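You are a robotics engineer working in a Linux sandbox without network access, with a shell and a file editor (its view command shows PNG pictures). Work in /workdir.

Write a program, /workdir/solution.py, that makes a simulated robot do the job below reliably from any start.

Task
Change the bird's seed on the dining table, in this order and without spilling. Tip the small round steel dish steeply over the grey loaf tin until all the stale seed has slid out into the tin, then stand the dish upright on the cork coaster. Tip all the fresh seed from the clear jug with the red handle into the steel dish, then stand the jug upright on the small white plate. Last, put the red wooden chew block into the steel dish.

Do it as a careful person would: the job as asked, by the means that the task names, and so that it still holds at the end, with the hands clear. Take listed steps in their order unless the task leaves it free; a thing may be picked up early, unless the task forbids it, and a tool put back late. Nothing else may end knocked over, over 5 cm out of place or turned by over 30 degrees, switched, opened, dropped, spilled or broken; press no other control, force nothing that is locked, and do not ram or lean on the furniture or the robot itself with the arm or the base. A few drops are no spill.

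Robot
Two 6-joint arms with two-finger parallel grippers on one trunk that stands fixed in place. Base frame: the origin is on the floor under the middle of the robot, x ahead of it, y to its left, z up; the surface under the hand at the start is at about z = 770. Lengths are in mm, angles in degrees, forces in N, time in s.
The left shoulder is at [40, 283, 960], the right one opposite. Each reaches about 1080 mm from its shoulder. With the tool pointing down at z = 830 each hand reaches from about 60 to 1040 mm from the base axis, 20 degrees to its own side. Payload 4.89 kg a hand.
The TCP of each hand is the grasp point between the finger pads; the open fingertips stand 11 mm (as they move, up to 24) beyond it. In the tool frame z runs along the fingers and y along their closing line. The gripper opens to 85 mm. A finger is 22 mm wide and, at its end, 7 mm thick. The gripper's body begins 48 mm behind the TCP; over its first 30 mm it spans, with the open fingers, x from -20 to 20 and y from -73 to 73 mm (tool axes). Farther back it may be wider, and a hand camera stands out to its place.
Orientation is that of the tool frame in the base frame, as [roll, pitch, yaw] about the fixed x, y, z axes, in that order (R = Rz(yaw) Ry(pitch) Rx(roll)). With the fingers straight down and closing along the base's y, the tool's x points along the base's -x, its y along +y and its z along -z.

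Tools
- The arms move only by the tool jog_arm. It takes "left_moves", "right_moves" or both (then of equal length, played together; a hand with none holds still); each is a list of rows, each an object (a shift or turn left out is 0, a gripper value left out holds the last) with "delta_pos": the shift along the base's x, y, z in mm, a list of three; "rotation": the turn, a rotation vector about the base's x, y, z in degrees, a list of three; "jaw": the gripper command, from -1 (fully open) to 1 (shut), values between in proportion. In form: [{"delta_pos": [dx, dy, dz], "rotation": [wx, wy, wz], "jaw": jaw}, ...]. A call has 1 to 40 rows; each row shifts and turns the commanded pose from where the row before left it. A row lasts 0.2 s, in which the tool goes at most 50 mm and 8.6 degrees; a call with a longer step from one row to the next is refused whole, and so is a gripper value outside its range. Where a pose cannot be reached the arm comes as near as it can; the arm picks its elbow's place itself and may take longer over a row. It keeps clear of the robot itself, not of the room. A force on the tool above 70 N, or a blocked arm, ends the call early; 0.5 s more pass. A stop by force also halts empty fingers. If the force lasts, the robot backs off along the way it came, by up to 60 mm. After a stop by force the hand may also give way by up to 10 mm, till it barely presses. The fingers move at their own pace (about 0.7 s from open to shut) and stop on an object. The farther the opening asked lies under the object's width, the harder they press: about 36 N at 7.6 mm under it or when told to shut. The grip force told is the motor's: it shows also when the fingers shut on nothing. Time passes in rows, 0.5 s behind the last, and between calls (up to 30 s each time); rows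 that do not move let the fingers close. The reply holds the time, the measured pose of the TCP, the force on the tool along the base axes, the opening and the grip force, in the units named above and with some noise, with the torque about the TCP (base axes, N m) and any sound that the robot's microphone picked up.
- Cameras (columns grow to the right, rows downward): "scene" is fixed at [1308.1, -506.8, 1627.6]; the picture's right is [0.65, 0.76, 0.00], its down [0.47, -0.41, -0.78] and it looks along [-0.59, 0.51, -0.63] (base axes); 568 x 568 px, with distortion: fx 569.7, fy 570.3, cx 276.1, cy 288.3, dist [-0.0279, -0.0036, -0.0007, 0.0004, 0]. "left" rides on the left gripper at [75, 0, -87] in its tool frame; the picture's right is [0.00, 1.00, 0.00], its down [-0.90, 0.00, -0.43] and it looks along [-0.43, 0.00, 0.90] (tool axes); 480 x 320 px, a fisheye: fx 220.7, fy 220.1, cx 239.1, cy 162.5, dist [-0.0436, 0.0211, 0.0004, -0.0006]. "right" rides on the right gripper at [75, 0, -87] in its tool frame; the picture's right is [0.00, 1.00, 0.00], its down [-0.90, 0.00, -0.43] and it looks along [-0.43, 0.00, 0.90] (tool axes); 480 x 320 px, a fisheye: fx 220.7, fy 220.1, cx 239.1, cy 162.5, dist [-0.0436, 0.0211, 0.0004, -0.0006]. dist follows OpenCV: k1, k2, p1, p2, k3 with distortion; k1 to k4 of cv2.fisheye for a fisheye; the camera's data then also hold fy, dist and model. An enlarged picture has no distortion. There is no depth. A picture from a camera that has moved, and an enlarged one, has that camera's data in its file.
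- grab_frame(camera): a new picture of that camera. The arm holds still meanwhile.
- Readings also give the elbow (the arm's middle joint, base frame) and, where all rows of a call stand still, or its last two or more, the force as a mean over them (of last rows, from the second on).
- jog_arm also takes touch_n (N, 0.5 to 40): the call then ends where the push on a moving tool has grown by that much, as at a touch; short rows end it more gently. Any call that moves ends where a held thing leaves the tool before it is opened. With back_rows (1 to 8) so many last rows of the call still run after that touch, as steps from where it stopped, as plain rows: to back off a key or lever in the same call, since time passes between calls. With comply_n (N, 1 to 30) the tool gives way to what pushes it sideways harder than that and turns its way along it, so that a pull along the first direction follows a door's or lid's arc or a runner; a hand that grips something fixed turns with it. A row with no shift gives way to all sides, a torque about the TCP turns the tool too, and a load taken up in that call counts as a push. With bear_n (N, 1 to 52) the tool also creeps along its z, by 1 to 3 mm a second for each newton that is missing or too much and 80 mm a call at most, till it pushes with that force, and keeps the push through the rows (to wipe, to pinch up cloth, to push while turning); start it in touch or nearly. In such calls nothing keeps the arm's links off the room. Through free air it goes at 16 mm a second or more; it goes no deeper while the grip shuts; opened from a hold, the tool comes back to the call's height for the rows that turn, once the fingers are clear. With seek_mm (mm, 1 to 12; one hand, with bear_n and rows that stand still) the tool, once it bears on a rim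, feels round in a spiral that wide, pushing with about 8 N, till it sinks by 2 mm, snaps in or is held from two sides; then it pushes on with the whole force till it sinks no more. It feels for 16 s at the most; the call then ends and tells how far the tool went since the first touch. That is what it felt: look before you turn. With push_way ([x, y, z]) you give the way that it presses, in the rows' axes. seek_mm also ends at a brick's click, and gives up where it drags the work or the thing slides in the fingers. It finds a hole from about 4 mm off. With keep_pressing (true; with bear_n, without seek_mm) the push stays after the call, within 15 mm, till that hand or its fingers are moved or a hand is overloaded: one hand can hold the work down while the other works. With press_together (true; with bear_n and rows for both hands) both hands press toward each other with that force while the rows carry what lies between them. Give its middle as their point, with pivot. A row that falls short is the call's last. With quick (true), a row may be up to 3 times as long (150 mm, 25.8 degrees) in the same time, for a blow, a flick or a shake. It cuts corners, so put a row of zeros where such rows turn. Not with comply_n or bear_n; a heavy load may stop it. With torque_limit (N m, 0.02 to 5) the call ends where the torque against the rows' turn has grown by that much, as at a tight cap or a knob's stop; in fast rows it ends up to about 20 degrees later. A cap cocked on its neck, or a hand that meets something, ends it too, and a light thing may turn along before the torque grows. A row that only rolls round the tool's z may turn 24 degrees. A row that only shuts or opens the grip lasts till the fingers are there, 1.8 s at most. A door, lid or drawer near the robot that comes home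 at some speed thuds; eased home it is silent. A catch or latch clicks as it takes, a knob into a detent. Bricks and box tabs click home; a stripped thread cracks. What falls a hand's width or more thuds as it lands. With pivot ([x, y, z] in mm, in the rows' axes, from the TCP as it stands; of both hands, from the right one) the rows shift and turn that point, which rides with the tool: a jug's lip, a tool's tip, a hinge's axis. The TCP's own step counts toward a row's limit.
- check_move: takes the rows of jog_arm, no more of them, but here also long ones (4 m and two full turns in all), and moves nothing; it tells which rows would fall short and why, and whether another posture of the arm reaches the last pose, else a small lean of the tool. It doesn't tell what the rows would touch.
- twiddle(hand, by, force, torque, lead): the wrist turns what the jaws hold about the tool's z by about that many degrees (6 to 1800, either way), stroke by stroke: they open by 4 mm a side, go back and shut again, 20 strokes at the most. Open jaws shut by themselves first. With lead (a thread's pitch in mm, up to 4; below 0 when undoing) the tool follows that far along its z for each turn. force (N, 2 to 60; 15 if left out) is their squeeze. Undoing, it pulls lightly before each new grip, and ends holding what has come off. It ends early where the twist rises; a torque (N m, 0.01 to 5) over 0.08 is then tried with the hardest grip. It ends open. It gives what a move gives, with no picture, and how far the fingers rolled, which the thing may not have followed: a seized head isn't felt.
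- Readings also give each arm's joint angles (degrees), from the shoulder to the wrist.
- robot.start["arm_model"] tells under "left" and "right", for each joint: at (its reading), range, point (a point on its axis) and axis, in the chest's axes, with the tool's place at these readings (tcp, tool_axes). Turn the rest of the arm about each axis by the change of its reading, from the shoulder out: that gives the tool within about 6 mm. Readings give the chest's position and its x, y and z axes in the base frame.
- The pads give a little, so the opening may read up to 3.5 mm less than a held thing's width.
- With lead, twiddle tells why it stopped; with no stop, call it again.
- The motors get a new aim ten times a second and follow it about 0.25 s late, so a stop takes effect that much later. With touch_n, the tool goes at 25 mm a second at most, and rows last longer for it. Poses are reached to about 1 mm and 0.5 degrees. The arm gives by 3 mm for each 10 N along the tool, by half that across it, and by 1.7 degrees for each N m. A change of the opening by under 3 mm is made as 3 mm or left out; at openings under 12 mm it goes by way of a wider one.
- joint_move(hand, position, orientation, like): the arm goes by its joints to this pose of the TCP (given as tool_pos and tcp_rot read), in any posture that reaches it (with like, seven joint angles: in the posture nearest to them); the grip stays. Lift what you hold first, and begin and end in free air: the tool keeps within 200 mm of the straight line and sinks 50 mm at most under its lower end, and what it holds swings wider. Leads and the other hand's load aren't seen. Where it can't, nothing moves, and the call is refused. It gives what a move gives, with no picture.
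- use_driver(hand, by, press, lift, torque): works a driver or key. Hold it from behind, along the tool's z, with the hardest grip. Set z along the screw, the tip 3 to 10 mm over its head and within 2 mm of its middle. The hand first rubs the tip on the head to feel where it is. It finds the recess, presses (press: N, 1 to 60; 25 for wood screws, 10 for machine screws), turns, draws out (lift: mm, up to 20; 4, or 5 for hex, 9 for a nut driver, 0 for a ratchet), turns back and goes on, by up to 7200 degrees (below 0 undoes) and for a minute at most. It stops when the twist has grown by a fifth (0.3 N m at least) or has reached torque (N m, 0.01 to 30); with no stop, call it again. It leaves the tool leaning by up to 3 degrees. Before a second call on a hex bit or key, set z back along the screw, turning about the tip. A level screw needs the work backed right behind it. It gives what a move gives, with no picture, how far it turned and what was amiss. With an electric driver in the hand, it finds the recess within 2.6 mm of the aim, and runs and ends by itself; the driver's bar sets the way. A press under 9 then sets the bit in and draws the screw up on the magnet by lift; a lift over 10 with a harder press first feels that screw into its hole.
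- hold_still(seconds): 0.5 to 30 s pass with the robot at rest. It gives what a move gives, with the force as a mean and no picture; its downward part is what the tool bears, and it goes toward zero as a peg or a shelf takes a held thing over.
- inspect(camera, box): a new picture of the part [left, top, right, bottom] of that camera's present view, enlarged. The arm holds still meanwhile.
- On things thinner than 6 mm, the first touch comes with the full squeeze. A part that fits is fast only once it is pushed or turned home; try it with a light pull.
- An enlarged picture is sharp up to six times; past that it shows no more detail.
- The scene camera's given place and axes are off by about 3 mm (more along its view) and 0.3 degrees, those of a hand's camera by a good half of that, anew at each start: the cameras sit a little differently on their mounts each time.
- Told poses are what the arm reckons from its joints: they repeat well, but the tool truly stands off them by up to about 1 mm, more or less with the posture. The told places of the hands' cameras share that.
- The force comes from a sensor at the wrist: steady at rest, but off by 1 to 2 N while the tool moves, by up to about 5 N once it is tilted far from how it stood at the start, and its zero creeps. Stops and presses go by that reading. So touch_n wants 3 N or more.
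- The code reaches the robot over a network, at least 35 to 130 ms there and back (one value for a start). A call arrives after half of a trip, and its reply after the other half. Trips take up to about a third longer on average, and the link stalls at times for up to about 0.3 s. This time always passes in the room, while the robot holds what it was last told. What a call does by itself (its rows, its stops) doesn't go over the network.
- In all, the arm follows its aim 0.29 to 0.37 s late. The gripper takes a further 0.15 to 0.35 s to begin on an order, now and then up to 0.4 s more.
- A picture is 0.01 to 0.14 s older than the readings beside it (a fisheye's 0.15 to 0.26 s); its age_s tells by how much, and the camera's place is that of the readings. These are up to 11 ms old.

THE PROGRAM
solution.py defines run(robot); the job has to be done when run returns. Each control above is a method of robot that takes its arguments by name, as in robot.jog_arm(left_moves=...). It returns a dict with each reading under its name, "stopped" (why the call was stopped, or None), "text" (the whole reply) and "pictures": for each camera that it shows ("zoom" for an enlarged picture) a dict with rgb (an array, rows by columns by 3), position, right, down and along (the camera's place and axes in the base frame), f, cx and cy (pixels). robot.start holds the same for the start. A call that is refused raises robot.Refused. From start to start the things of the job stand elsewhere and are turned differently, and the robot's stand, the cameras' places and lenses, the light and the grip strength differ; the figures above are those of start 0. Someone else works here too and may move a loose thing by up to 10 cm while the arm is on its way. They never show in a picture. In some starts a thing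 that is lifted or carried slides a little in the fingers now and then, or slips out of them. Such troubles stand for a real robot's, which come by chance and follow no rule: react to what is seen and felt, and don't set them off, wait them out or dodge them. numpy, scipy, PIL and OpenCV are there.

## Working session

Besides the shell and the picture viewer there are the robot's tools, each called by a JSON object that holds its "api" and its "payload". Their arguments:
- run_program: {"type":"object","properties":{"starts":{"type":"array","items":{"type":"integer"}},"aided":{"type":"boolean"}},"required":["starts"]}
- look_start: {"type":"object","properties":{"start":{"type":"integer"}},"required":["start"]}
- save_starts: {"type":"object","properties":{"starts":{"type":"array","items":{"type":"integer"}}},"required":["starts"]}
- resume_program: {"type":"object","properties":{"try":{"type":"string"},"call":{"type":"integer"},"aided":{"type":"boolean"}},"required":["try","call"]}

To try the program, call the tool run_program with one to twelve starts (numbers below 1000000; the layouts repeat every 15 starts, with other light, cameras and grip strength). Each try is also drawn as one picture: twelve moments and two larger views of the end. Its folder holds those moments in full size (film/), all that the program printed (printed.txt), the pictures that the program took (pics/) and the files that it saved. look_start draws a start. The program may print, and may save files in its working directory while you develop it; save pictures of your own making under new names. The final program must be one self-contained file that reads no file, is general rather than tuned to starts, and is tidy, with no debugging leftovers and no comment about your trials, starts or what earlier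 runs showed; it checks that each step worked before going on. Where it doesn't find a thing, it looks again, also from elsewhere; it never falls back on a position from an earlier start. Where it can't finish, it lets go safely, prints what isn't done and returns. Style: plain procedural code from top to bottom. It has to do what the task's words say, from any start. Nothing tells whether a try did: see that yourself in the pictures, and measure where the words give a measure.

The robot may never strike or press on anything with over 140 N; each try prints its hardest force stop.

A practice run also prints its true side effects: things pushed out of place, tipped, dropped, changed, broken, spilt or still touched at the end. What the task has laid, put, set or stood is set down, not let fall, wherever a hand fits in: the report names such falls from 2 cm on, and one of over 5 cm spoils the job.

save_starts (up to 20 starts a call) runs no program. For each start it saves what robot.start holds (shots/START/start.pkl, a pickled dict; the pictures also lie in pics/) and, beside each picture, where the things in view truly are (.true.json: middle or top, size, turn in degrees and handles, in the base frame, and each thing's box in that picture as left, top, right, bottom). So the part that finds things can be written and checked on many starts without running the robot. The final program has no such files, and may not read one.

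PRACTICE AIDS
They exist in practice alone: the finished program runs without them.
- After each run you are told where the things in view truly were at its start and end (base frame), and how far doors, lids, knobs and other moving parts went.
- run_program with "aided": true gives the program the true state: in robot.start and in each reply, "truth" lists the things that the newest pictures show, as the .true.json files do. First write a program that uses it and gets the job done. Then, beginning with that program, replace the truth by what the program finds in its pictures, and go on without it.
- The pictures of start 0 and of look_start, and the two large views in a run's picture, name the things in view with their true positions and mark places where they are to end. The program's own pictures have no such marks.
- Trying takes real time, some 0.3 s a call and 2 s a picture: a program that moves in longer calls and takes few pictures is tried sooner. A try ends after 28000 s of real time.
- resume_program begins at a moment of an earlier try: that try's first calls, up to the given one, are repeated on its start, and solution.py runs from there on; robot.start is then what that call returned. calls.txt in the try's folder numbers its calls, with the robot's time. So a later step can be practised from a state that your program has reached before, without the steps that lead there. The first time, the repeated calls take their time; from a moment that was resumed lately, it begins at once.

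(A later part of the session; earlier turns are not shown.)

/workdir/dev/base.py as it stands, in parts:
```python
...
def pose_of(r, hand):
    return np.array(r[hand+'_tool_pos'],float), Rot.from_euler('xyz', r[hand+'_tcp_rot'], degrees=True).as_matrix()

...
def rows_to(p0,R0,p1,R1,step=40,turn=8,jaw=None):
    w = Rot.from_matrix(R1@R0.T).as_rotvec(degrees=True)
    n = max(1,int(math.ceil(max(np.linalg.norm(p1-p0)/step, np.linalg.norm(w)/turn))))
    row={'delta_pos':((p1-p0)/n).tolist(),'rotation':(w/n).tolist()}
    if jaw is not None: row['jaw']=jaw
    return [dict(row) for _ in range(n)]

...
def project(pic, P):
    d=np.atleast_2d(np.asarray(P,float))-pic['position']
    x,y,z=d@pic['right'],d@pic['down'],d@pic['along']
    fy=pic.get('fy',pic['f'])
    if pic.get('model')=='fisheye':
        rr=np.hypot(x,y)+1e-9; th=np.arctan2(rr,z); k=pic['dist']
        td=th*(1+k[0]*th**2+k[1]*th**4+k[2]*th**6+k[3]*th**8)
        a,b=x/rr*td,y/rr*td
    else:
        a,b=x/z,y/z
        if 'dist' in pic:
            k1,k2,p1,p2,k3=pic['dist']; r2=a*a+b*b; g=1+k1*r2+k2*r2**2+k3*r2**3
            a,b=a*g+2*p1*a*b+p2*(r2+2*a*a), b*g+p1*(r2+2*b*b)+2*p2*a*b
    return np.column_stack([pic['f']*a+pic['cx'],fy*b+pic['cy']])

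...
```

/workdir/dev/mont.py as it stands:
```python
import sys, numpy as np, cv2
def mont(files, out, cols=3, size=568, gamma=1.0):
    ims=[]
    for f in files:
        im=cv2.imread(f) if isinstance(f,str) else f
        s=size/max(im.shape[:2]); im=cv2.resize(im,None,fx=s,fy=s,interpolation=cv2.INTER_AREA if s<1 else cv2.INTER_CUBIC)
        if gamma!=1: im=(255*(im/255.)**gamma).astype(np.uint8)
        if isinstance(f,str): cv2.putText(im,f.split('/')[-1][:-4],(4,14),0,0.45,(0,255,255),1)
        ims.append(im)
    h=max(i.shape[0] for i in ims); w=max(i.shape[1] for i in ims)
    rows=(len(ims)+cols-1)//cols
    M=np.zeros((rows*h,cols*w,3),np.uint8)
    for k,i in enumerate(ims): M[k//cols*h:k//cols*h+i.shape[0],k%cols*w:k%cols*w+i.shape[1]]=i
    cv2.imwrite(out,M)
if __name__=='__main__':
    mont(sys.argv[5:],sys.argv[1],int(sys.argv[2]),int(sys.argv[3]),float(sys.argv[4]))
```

View /workdir/pics/a.png

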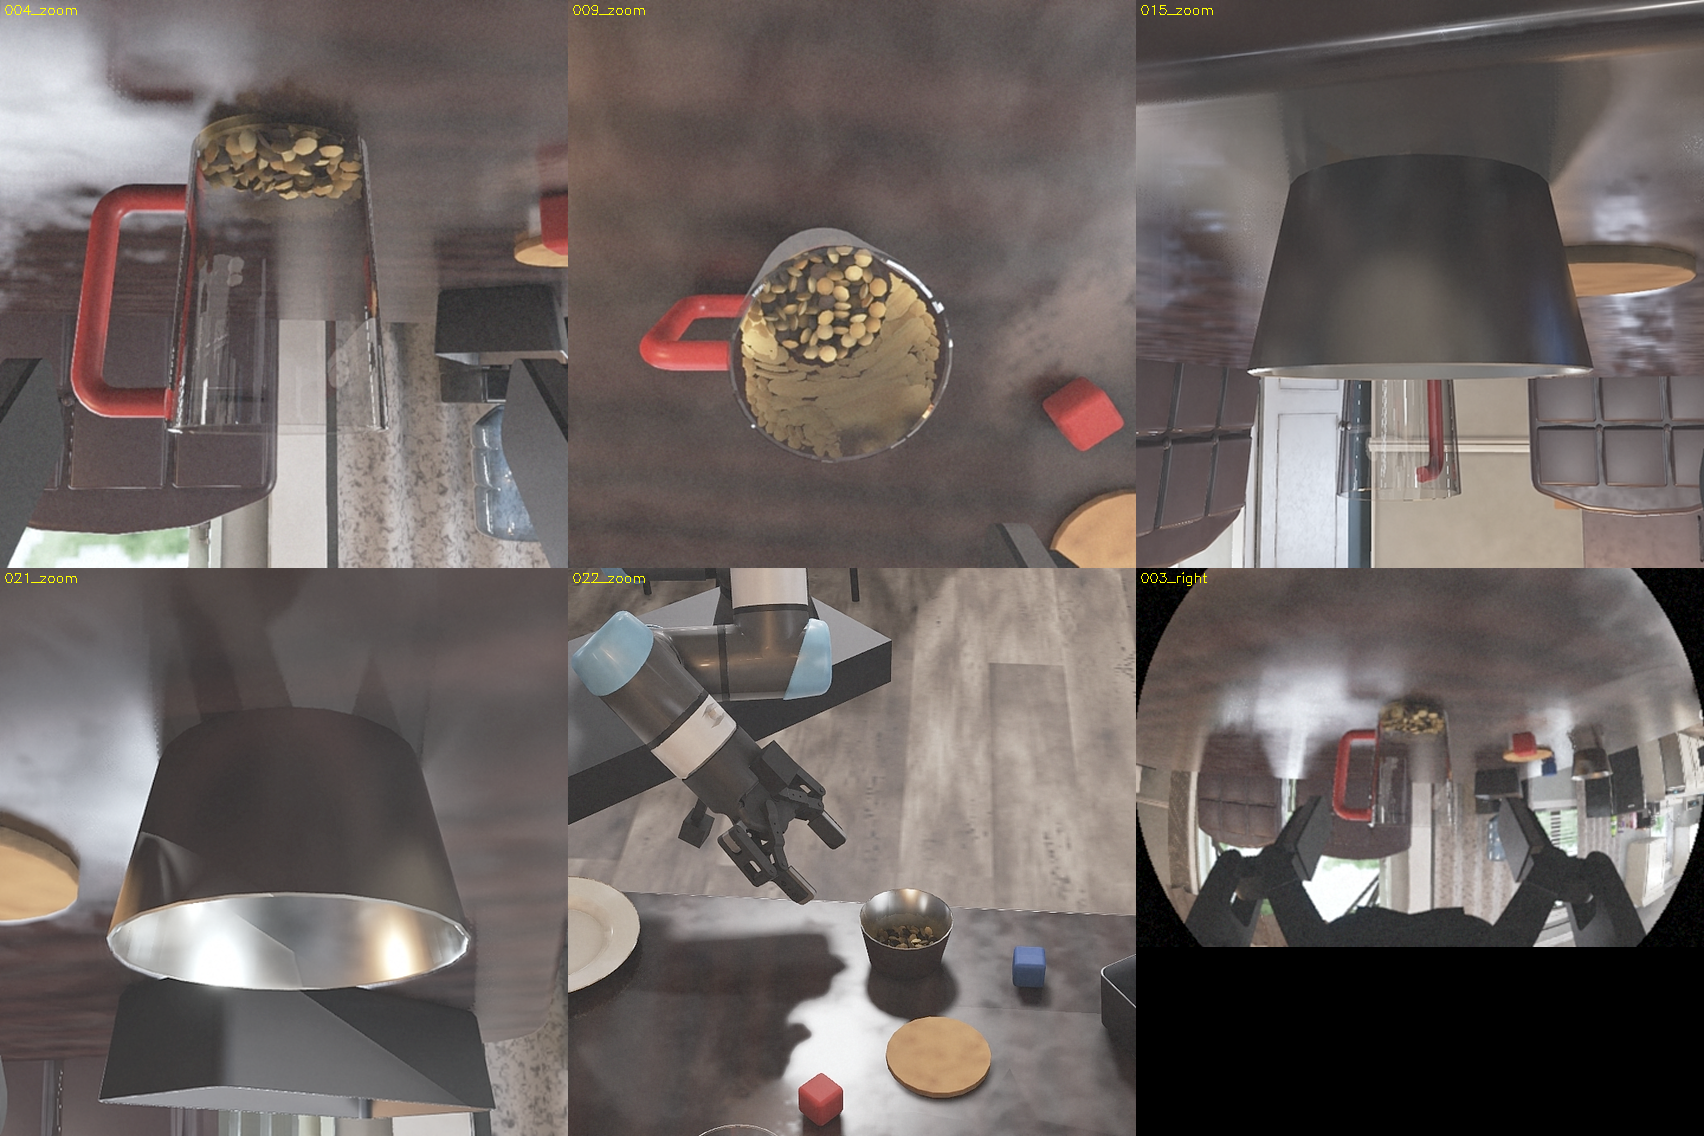

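View /workdir/runs/004_start0/film.png

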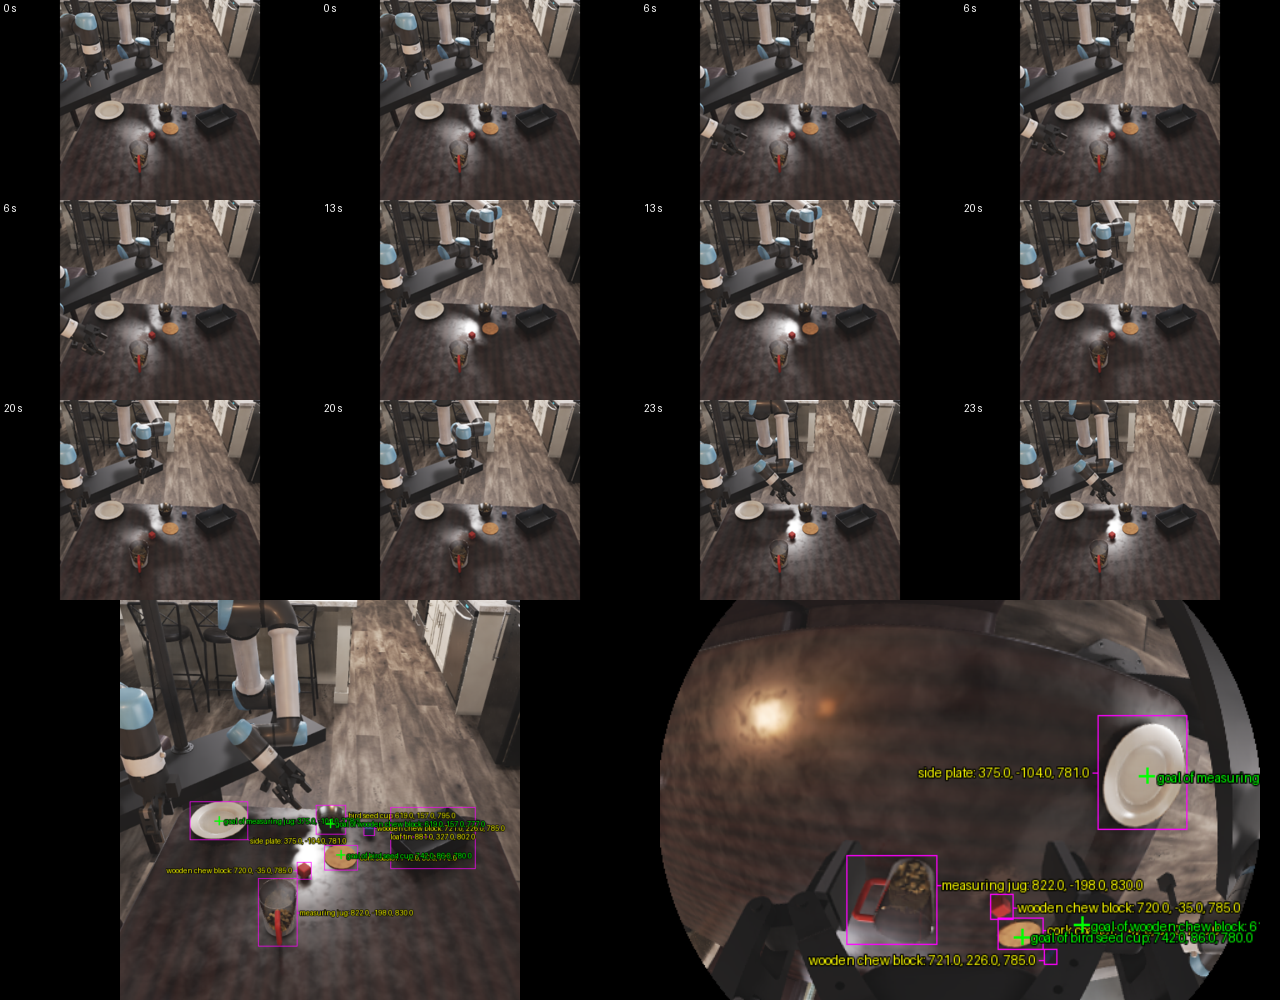

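```bash
cd /workdir && cat > dev/t1.py <<'EOF'
import sys; sys.path.insert(0,'dev')
from base import *
import json
def loadpic(f):
    p=json.load(open(f+'.json')); p={k:(np.array(v) if isinstance(v,list) else v) for k,v in p.items()}
    p['rgb']=cv2.imread(f+'.png')[:,:,::-1].copy(); return p
d=pickle.load(open('shots/0/start.pkl','rb'))
def fkall(m,q):
    T=np.eye(4); pts=[]
    for i in range(7):
        pts.append(T[:3,:3]@np.array(m['point'][i])+T[:3,3]+[0,0,960])
        a=np.array(m['axis'][i]); 
        if not a.any(): continue
        R=Rot.from_rotvec(a/np.linalg.norm(a)*math.radians(q[i]-m['at'][i])).as_matrix(); p=np.array(m['point'][i])
        S=np.eye(4); S[:3,:3]=R; S[:3,3]=p-R@p; T=T@S
    return np.round(pts), T[:3,:3]@m['tcp']+T[:3,3]+[0,0,960]
if __name__=='__main__':
    print(fkall(d['arm_model']['right'],[-18.5, 30.8, 0.0, 116.6, 169.6, 41.0, -61.8]))
    print(fkall(d['arm_model']['left'],[-19.6, 27.8, 0.0, 140.0, 183.5, 36.8, -71.0]))
    print(fkall(d['arm_model']['left'],[34.9, 28.7, 0.0, 119.9, 171.0, 130.0, 57.5]))
    # rectify side views onto vertical planes
    out=[]
    for f,c,az in [('004_zoom',[822,-198],-37),('015_zoom',[619,157],31),('021_zoom',[619,157],-59)]:
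        p=loadpic('runs/004_start0/pics/'+f)
        e=np.array([math.cos(math.radians(az)),math.sin(math.radians(az)),0])
        S=5
        u,v=np.meshgrid(np.arange(-80*S,80*S)/S,np.arange(135*S,-15*S,-1)/S)
        P=np.array([*c,770])+u[...,None]*e+v[...,None]*np.array([0,0,1.])
        uv=project(p,P.reshape(-1,3)).reshape(*u.shape,2).astype(np.float32)
        im=cv2.remap(p['rgb'],uv[...,0],uv[...,1],cv2.INTER_CUBIC)[:,:,::-1].copy()
        im=(255*(im/255.)**0.7).astype(np.uint8)
        for x in range(-80,80,10): cv2.line(im,((x+80)*S,0),((x+80)*S,750),(0,255,0) if x==0 else (90,160,90),1); cv2.putText(im,str(x),((x+80)*S+2,745),0,0.4,(0,255,255))
        for y in range(-10,135,10): cv2.line(im,(0,(135-y)*S),(800,(135-y)*S),(90,160,90),1); cv2.putText(im,str(y),(2,(135-y)*S-2),0,0.4,(0,255,255))
        out.append(im)
    cv2.imwrite('pics/a.png',np.hstack(out[:2])); cv2.imwrite('pics/b.png',out[2])
EOF
python3 dev/t1.py
```

```text
(array([[  60., -420.,  960.],
       [ 104., -289.,  960.],
       [ 104., -289.,  960.],
       [ 269., -482., 1325.],
       [ 469., -549.,  995.],
       [ 509., -429.,  995.],
       [ 644., -395.,  972.]]), array([ 711.88678651, -304.13276572,  885.60469254]))
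(array([[  60.,  420.,  960.],
       [ 106.,  290.,  960.],
       [ 106.,  290.,  960.],
       [ 249.,  480., 1336.],
       [ 327.,  508.,  953.],
       [ 370.,  388.,  953.],
       [ 503.,  350.,  922.]]), array([562.44597758, 250.95341429, 840.2766834 ]))
(array([[  60.,  420.,  960.],
       [ -19.,  307.,  960.],
       [ -19.,  307.,  960.],
       [ 223.,  297., 1333.],
       [ 391.,  181.,  998.],
       [ 318.,   76.,  998.],
       [ 455.,   60.,  966.]]), array([541.08671099, 110.63008869, 864.84621007]))
```

View /workdir/pics/a.png

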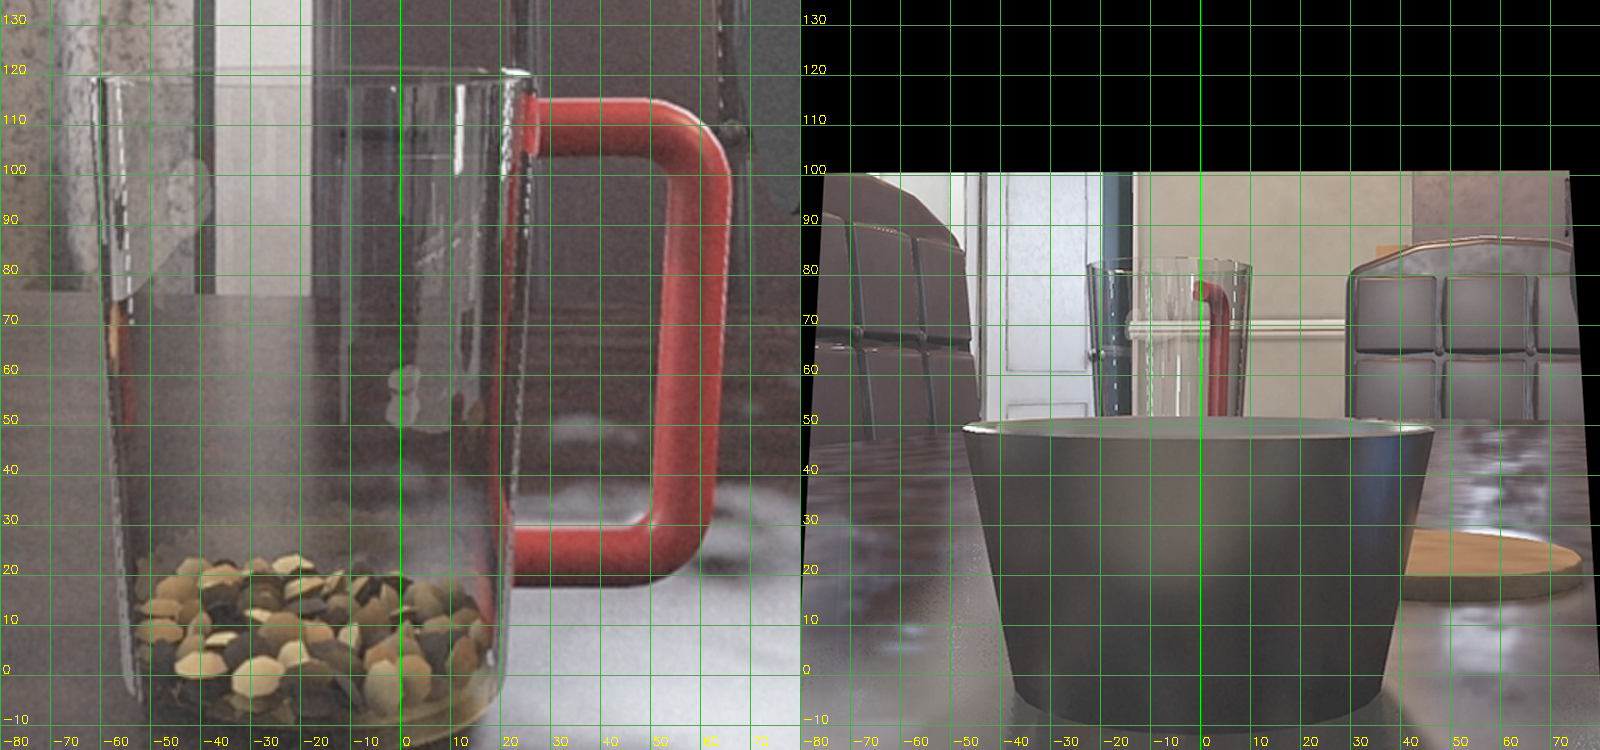

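```bash
cd /workdir && cat > dev/t2.py <<'EOF'
import sys; sys.path.insert(0,'dev')
from t1 import *
from mont import mont
out=[]
for s in range(20):
    p=loadpic(f'shots/{s}/pics/000_scene')
    S=4
    x,y=np.meshgrid(np.arange(1500,-200,-S),np.arange(1200,-900,-S),indexing='ij')
    P=np.stack([x,y,np.full_like(x,770)],-1).reshape(-1,3).astype(float)
    uv=project(p,P).reshape(*x.shape,2).astype(np.float32)
    uv[((P-p['position'])@p['along']).reshape(x.shape)<300]=-1
    im=cv2.remap(p['rgb'],uv[...,0],uv[...,1],cv2.INTER_LINEAR)[:,:,::-1].copy()
    im=(255*(im/255.)**0.7).astype(np.uint8)
    for a in range(0,1500,500): cv2.line(im,(0,(1500-a)//S),(600,(1500-a)//S),(0,200,0))
    for a in range(-500,1200,500): cv2.line(im,((1200-a)//S,0),((1200-a)//S,600),(0,200,0))
    for b in (420,-420): cv2.circle(im,((1200-b)//S,1440//S),15,(0,0,255),2)
    cv2.putText(im,str(s),(5,25),0,0.9,(0,255,255),2)
    out.append(im)
mont([out[i] for i in (0,15,1,2,17,3,18,5,6,9,12,14)],'pics/a.png',4,460)
EOF
python3 dev/t2.py
```

```text
(no output)
```

View /workdir/pics/a.png

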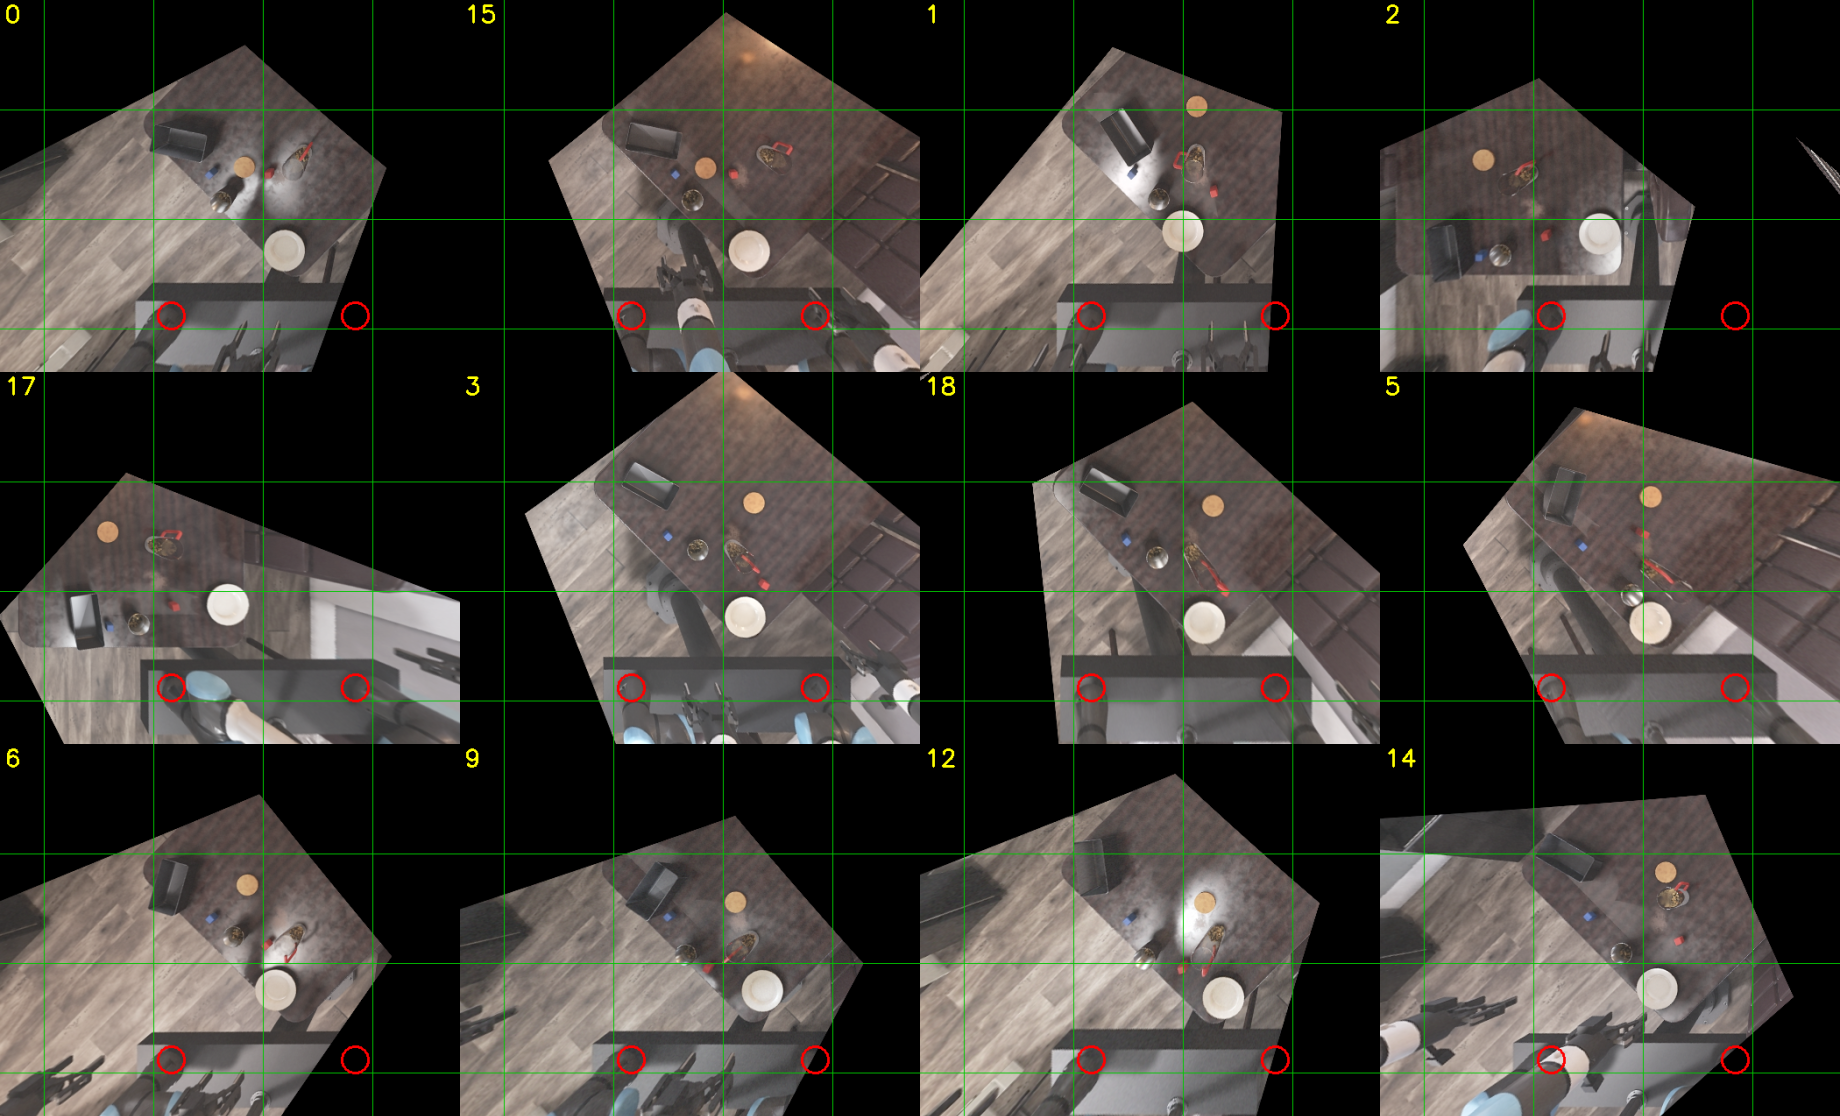

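```bash
cd /workdir && cat >> dev/base.py <<'EOF'

UP=np.array([0,0,1.])
SIDE={'left':1,'right':-1}
def unit(az):
    a=np.radians(az); return np.stack([np.cos(a),np.sin(a),np.zeros_like(a)],-1)
def rot(axis,deg):
    return Rot.from_rotvec(np.asarray(axis,float)*deg,degrees=True).as_matrix()
def frame(p,R):
    T=np.eye(4); T[:3,:3]=R; T[:3,3]=p; return T
def ik(hand,T):
    h=SIDE[hand]; B=np.array([60,420*h,960.])
    x,z,p=T[...,:3,0],T[...,:3,2],T[...,:3,3]
    P5=p-242*z; d=P5-B
    dist=np.maximum(np.hypot(d[...,0],d[...,1]),135)
    psi=np.degrees(np.arctan2(d[...,1],d[...,0])+h*np.arcsin(134/dist))
    e=unit(psi); n=unit(psi+90)
    c6=np.clip(-h*(z*n).sum(-1),-.9999,.9999); s6=np.sqrt(1-c6**2)
    v=(z+h*c6[...,None]*n)/s6[...,None]; w=np.cross(v,n)
    a=np.degrees(np.arctan2(-w[...,2],(w*e).sum(-1)))
    P4=P5-100*w
    u,k=((P4-B)*e).sum(-1),(P4-B)[...,2]; L=np.hypot(u,k)
    q4=np.arccos(np.clip((L*L-425**2-392**2)/(2*425*392),-1,1))
    q2=np.degrees(np.arctan2(u,k)-np.arctan2(392*np.sin(q4),425+392*np.cos(q4))); q4=np.degrees(q4)
    q7=-h*np.degrees(np.arctan2((np.cross(-w,x)*z).sum(-1),(-w*x).sum(-1)))
    q=np.stack([-h*psi,q2,q4,q2+q4-a,np.degrees(np.arccos(c6)),q7],-1)
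    return q,817-L,P4,P5
def pinch(radius,height,taper,beta,lean,depth):
    """tool pose in the vessel frame; lean>0: the tool points anticlockwise along the rim"""
    u=unit(beta); t=unit(beta+90)
    tp=math.radians(taper)
    wall=UP*math.cos(tp)+u*math.sin(tp)
    l=math.radians(lean)
    z=-wall*math.cos(l)+t*math.sin(l)
    x=np.sign(lean)*(wall*math.sin(l)+t*math.cos(l))
    p=u*(radius-3)+UP*height-wall*depth-t*5*math.sin(l)
    return frame(p,np.column_stack([x,np.cross(z,x),z]))
def follow(robot,r,hand,poses,jaw=None,**kw):
    p0,R0=pose_of(r,hand); rows=[]
    for T in poses:
        rows+=rows_to(p0,R0,T[:3,3],T[:3,:3],45,8,jaw); p0,R0=T[:3,3],T[:3,:3]
    for i in range(0,len(rows),40):
        r=robot.jog_arm(**{hand+'_moves':rows[i:i+40]},**kw)
        if r['stopped']: print('STOP',r['stopped']); break
    return r
def show(r,hand,tag=''):
    print(tag,r['time_s'],*[(k[len(hand)+1:],v) for k,v in r.items() if k.startswith(hand+'_') and 'elbow' not in k],[k for k in r if 'sound' in k or 'hear' in k])
def tr(robot,name):
    z=robot.grab_frame(camera='scene')
    print('   truth',[(t['name'],t['centre'],t['yaw'],t['tilt'],t['foot_top_z']) for t in z['truth'] if name in t['name']])
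    return z
EOF
cat > dev/t3.py <<'EOF'
import sys; sys.path.insert(0,'dev')
from base import *
np.set_printoptions(precision=1,suppress=True)
print(ik('right',frame([712.0, -304.5, 885.6],Rot.from_euler('xyz',[-179.7, 52.6, -126.4],degrees=True).as_matrix())))
print(ik('left',frame([562.1, 250.8, 840.0],Rot.from_euler('xyz',[179.6, 54.8, 120.5],degrees=True).as_matrix())))
print(ik('left',frame([541.3, 110.8, 865.2],Rot.from_euler('xyz',[-179.8, 45.0, -149.0],degrees=True).as_matrix())))
for s in range(20):
    d=pickle.load(open(f'shots/{s}/start.pkl','rb'))
    for h in SIDE:
        print(s,h,ik(h,frame(*pose_of(d,h)))[0]-np.delete(d[h+'_joint angles'],2), d['arm_model'][h]['point'][0])
EOF
python3 dev/t3.py
```

```text
(array([-18.5,  30.8, 116.6, 169.7,  41. , -61.7]), np.float64(386.8011859480881), array([ 509.2, -429.1,  994.7]), array([ 596.9, -458.5, 1032.6]))
(array([-19.6,  27.8, 140. , 183.5,  36.8, -71. ]), np.float64(536.0153403442775), array([369.6, 388. , 952.5]), array([460.3, 420.3, 979.5]))
(array([ 34.9,  28.7, 119.9, 171. , 130.1,  57.6]), np.float64(406.6356833436548), array([318.4,  76.3, 998.2]), array([ 394.2,   23.4, 1036.3]))
0 left [-0.  0.  0.  0.  0. -0.] [60.0, 420.0, 0.0]
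0 right [-0.   0.  -0.  -0.1  0.  -0. ] [60.0, -420.0, 0.0]
1 left [ 0.1 -0.  -0.1  0.   0.   0.1] [60.0, 420.0, 0.0]
1 right [ 0.  -0.   0.  -0.1  0.  -0.1] [60.0, -420.0, 0.0]
2 left [ 0.1  0.   0.   0.  -0.   0.1] [60.0, 420.0, 0.0]
2 right [0.  0.  0.1 0.1 0.  0. ] [60.0, -420.0, 0.0]
3 left [-0. -0.  0. -0.  0. -0.] [60.0, 420.0, 0.0]
3 right [ 0.   0.1  0.  -0.   0.  -0.1] [60.0, -420.0, 0.0]
4 left [ 0.  0. -0.  0.  0.  0.] [60.0, 420.0, 0.0]
4 right [-0.1 -0.   0.1  0.1  0.  -0.1] [60.0, -420.0, 0.0]
5 left [ 0.   0.  -0.1 -0.  -0.   0.1] [60.0, 420.0, 0.0]
5 right [ 0.1  0.  -0.1 -0.   0.  -0. ] [60.0, -420.0, 0.0]
6 left [-0.1  0.   0.   0.  -0.  -0.1] [60.0, 420.0, 0.0]
6 right [0.1 0.  0.  0.  0.  0.1] [60.0, -420.0, 0.0]
7 left [ 0.   0.  -0.  -0.1  0.   0. ] [60.0, 420.0, 0.0]
7 right [-0.   0.1  0.  -0.  -0.1 -0. ] [60.0, -420.0, 0.0]
8 left [-0.  -0.  -0.  -0.1  0.  -0. ] [60.0, 420.0, 0.0]
8 right [ 0.   0.1  0.  -0.   0.   0. ] [60.0, -420.0, 0.0]
9 left [-0.1  0.  -0.   0.   0.  -0.1] [60.0, 420.0, 0.0]
9 right [ 0.1  0.   0.  -0.  -0.  -0. ] [60.0, -420.0, 0.0]
10 left [ 0.   0.  -0.  -0.   0.   0.1] [60.0, 420.0, 0.0]
10 right [-0.1 -0.   0.  -0.1  0.  -0.1] [60.0, -420.0, 0.0]
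11 left [ 0.  -0.  -0.1 -0.   0.   0. ] [60.0, 420.0, 0.0]
11 right [-0. -0.  0.  0.  0. -0.] [60.0, -420.0, 0.0]
12 left [-0.  0.  0.  0.  0. -0.] [60.0, 420.0, 0.0]
12 right [-0. -0.  0.  0. -0. -0.] [60.0, -420.0, 0.0]
13 left [ 0.  -0.1  0.1  0.1  0.   0. ] [60.0, 420.0, 0.0]
13 right [ 0.1 -0.   0.   0.   0.  -0. ] [60.0, -420.0, 0.0]
14 left [-0. -0.  0.  0.  0. -0.] [60.0, 420.0, 0.0]
14 right [-0.  -0.   0.  -0.  -0.1 -0. ] [60.0, -420.0, 0.0]
15 left [ 0.1  0.   0.   0.  -0.   0.1] [60.0, 420.0, 0.0]
15 right [ 0. -0. -0. -0. -0.  0.] [60.0, -420.0, 0.0]
16 left [ 0.  -0.   0.   0.1  0.   0. ] [60.0, 420.0, 0.0]
16 right [0. 0. 0. 0. 0. 0.] [60.0, -420.0, 0.0]
17 left [ 0.  -0.   0.  -0.   0.   0.1] [60.0, 420.0, 0.0]
17 right [ 0.   0.1 -0.1 -0.1 -0.  -0.1] [60.0, -420.0, 0.0]
18 left [ 0.  -0.   0.   0.1 -0.   0. ] [60.0, 420.0, 0.0]
18 right [ 0.  0. -0. -0.  0.  0.] [60.0, -420.0, 0.0]
19 left [ 0.   0.  -0.1 -0.   0.   0. ] [60.0, 420.0, 0.0]
19 right [-0.  -0.   0.  -0.  -0.   0.1] [60.0, -420.0, 0.0]
```

```bash
cd /workdir && cat >> dev/base.py <<'EOF'

def upright(xy,z,yaw=0.):
    return frame([xy[0],xy[1],z],rot(UP,yaw))
def tipped(V,lip_az,lip_world,pour_az,theta,clear):
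    R=rot(unit(pour_az+90),theta)@rot(UP,pour_az-lip_az)
    lip=V['top']*unit(lip_az)+V['h']*UP
    th=math.radians(theta)
    rise=max(0,V['h']*math.cos(th)-(V['top']-V['foot'])*math.sin(th))
    return frame(np.array(lip_world)+UP*(rise+clear)-R@lip,R)
DISH=dict(top=44,foot=35.5,h=50,taper=9.6)
JUG=dict(top=44,foot=37,h=120,taper=3.3)
def back(T,d):
    T=T.copy(); T[:3,3]-=T[:3,2]*d; return T
def raised(T,d):
    T=T.copy(); T[2,3]+=d; return T
def jaw_for(w): return 1-2*w/85
def zoom_scene(robot,P,half=50):
    u,v=project(robot.start['pictures']['scene'],P)[0]
    return robot.inspect(camera='scene',box=[int(u-half),int(v-half),int(u+half),int(v+half)])
EOF
cat dev/base.py > solution.py && cat >> solution.py <<'EOF'

def run(robot):
    np.set_printoptions(precision=1,suppress=True)
    r=robot.start; H='left'
    G=pinch(44,50,9.6,-110,45,2)
    V=upright([620,155],770)
    r=follow(robot,r,H,[raised(V@G,70)],jaw=jaw_for(40)); show(r,H,'above')
    robot.grab_frame(camera=H)
    r=follow(robot,r,H,[V@G],touch_n=8); show(r,H,'down')
    robot.grab_frame(camera=H)
    r=robot.jog_arm(left_moves=[{'jaw':1}]); show(r,H,'shut'); r=robot.hold_still(seconds=0.5); show(r,H,'shut')
    robot.grab_frame(camera=H); zoom_scene(robot,[620,155,820]); tr(robot,'cup')
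    r=follow(robot,r,H,[raised(V@G,20),raised(V@G,100)]); r=robot.hold_still(seconds=0.5); show(r,H,'lifted')
    robot.grab_frame(camera=H); tr(robot,'cup')
    lip=[881-3,327-15,835]; la=-110+135
    r=follow(robot,r,H,[tipped(DISH,la,lip,78,0,20)@G]); show(r,H,'over tin')
    for a,b in [(0,60),(60,90),(90,105),(105,120)]:
        P=[tipped(DISH,la,lip,78,t,10)@G for t in np.arange(a+3,b+.1,3)]
        print(ik(H,np.array(P))[0][-1])
        r=follow(robot,r,H,P); show(r,H,f'tip {b}')
        robot.grab_frame(camera=H); zoom_scene(robot,lip,70)
    r=follow(robot,r,H,[tipped(DISH,la,lip,78,t,20)@G for t in np.arange(112,-1,-8)])
    robot.grab_frame(camera=H); tr(robot,'cup')
    V=upright([742,86],777)
    r=follow(robot,r,H,[raised(V@G,90),raised(V@G,15)]); show(r,H,'over coaster')
    r=follow(robot,r,H,[raised(V@G,-10)],touch_n=4); show(r,H,'set'); print((V@G)[:3,3])
    r=robot.jog_arm(left_moves=[{'jaw':jaw_for(35)}]); show(r,H,'open')
    r=follow(robot,r,H,[raised(V@G,150)]); tr(robot,'cup')
    G=pinch(44,120,3.3,-100,45,14)
    V=upright([807.6,-187.2],770)
    r=follow(robot,r,H,[raised(V@G,70)],jaw=jaw_for(40)); show(r,H,'above')
    robot.grab_frame(camera=H)
    r=follow(robot,r,H,[V@G],touch_n=8); show(r,H,'down')
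    r=robot.jog_arm(left_moves=[{'jaw':1}]); show(r,H,'shut'); r=robot.hold_still(seconds=0.5); show(r,H,'shut')
    robot.grab_frame(camera=H); zoom_scene(robot,[807,-187,870],60); tr(robot,'jug')
    r=follow(robot,r,H,[raised(V@G,20),raised(V@G,80)]); r=robot.hold_still(seconds=0.5); show(r,H,'lifted')
    robot.grab_frame(camera=H); tr(robot,'jug')
    la=-100+150; pa=80; lip=np.array([742,86,828])-unit(pa)*18
    r=follow(robot,r,H,[tipped(JUG,la,lip,pa,0,20)@G]); show(r,H,'over dish')
    for a,b in [(0,60),(60,80),(80,90),(90,100),(100,110),(110,120)]:
        st=4 if a==0 else 1
        P=[tipped(JUG,la,lip,pa,t,8)@G for t in np.arange(a+st,b+.1,st)]
        print(ik(H,np.array(P))[0][-1])
        r=follow(robot,r,H,P); show(r,H,f'tip {b}')
        robot.grab_frame(camera=H); z=zoom_scene(robot,lip+UP*30,70); print([t for t in z['truth'] if 'jug' in t['name']])
    r=follow(robot,r,H,[tipped(JUG,la,lip,pa,t,20)@G for t in np.arange(112,-1,-8)])
    robot.grab_frame(camera=H); tr(robot,'jug')
    V=upright([375,-104],778,-50)
    r=follow(robot,r,H,[raised(V@G,80),raised(V@G,15)]); show(r,H,'over plate')
    r=follow(robot,r,H,[raised(V@G,-10)],touch_n=5); show(r,H,'set'); print((V@G)[:3,3])
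    r=robot.jog_arm(left_moves=[{'jaw':jaw_for(35)}]); show(r,H,'open')
    r=follow(robot,r,H,[raised(V@G,150)]); tr(robot,'jug')
    zoom_scene(robot,[742,86,800],50);zoom_scene(robot,[881,327,800],70)
EOF
```

```text
(no output)
```

{"api": "run_program", "payload": {"starts": [0], "aided": true}}

```text
start 0: the program ran to its end; ended at 54 s after 75 calls; force stops 0; side effects: none; picture: runs/005_start0/film.png
truly, at the start (base frame, mm): bird seed cup middle [619.0, 157.0, 795.0], turned -59.0 degrees; loaf tin middle [881.0, 327.0, 802.0], turned 78.0 degrees; cork coaster middle [742.0, 86.0, 773.0], turned 155.0 degrees; measuring jug middle [822.0, -198.0, 830.0], turned -37.0 degrees; side plate middle [375.0, -104.0, 781.0], turned -54.0 degrees; wooden chew block middle [720.0, -35.0, 785.0], turned 93.0 degrees
truly, at the end (base frame, mm): bird seed cup middle [747.0, 84.0, 802.0], turned -67.0 degrees; loaf tin middle [881.0, 327.0, 802.0], turned 78.0 degrees; cork coaster middle [742.0, 86.0, 773.0], turned 155.0 degrees; measuring jug middle [822.0, -198.0, 830.0], turned -37.0 degrees; side plate middle [375.0, -104.0, 781.0], turned -54.0 degrees; wooden chew block middle [720.0, -35.0, 785.0], turned 93.0 degrees
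0.0], 'handles': [[867.0, -231.0, 837.0]]}]
[  1.3  51.5  96.3 208.8  32.5 -88.2]
tip 100 41.8 ('tool_pos', [739.4, 18.0, 965.4]) ('tcp_rot', [-167.9, -44.0, -29.8]) ('wrist_force', [1.2, -1.2, 1.0]) ('wrist_torque', [0.13, 0.17, 0.07]) ('grip_width', 0.0) ('grip_force', 28.4) ('joint angles', [23.2, 34.1, 0.0, 95.0, 173.9, 97.5, 175.2]) []
[{'name': 'measuring jug', 'centre': [822.0, -198.0, 830.0], 'size': [131.0, 88.0, 120.0], 'yaw': -37.0, 'tilt': 0, 'foot_top_z': [770.0, 890.0], 'handles': [[867.0, -231.0, 837.0]]}]
[ -0.8  57.8  91.3 223.1  26.7 -71.3]
tip 110 43.0 ('tool_pos', [739.8, 18.9, 964.1]) ('tcp_rot', [-168.7, -44.4, -29.2]) ('wrist_force', [1.3, -1.2, 1.3]) ('wrist_torque', [0.15, 0.2, 0.09]) ('grip_width', 0.0) ('grip_force', 28.5) ('joint angles', [22.9, 34.2, 0.0, 95.2, 174.5, 96.9, 175.4]) []
[{'name': 'measuring jug', 'centre': [822.0, -198.0, 830.0], 'size': [131.0, 88.0, 120.0], 'yaw': -37.0, 'tilt': 0, 'foot_top_z': [770.0, 890.0], 'handles': [[867.0, -231.0, 837.0]]}]
[ -2.3  64.8  83.2 240.3  24.  -49. ]
tip 120 44.2 ('tool_pos', [740.3, 21.2, 964.3]) ('tcp_rot', [-169.4, -44.3, -29.2]) ('wrist_force', [1.3, -1.1, 1.1]) ('wrist_torque', [0.14, 0.19, 0.07]) ('grip_width', 0.0) ('grip_force', 27.9) ('joint angles', [22.4, 33.9, 0.0, 95.5, 174.4, 95.8, 175.1]) []
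[{'name': 'measuring jug', 'centre': [822.0, -198.0, 830.0], 'size': [131.0, 88.0, 120.0], 'yaw': -37.0, 'tilt': 0, 'foot_top_z': [770.0, 890.0], 'handles': [[867.0, -231.0, 837.0]]}]
   truth [('measuring jug', [822.0, -198.0, 830.0], -37.0, 0, [770.0, 890.0])]
over plate 48.8 ('tool_pos', [337.5, -120.9, 899.9]) ('tcp_rot', [-175.1, -44.9, -63.6]) ('wrist_force', [2.1, -1.2, 1.0]) ('wrist_torque', [0.22, 0.25, -0.11]) ('grip_width', 0.0) ('grip_force', 27.9) ('joint angles', [47.5, 23.4, 0.0, 129.8, 197.9, 83.6, 168.6]) []
set 50.6 ('tool_pos', [338.4, -120.9, 874.1]) ('tcp_rot', [-175.7, -45.0, -63.1]) ('wrist_force', [1.9, -1.3, 1.2]) ('wrist_torque', [0.25, 0.23, -0.09]) ('grip_width', 0.0) ('grip_force', 27.6) ('joint angles', [47.2, 27.5, 0.0, 130.1, 202.3, 83.0, 168.7]) []
[ 338.4 -121.   884. ]
open 52.2 ('tool_pos', [338.4, -120.9, 874.2]) ('tcp_rot', [-175.8, -45.0, -63.1]) ('wrist_force', [1.9, -1.4, 1.1]) ('mean force', [1.81, -1.41, 1.11]) ('wrist_torque', [0.24, 0.22, -0.08]) ('grip_width', 34.8) ('grip_force', 0.1) ('joint angles', [47.2, 27.5, 0.0, 130.1, 202.3, 83.0, 168.7]) []
   truth [('measuring jug', [822.0, -198.0, 830.0], -37.0, 0, [770.0, 890.0])]
```

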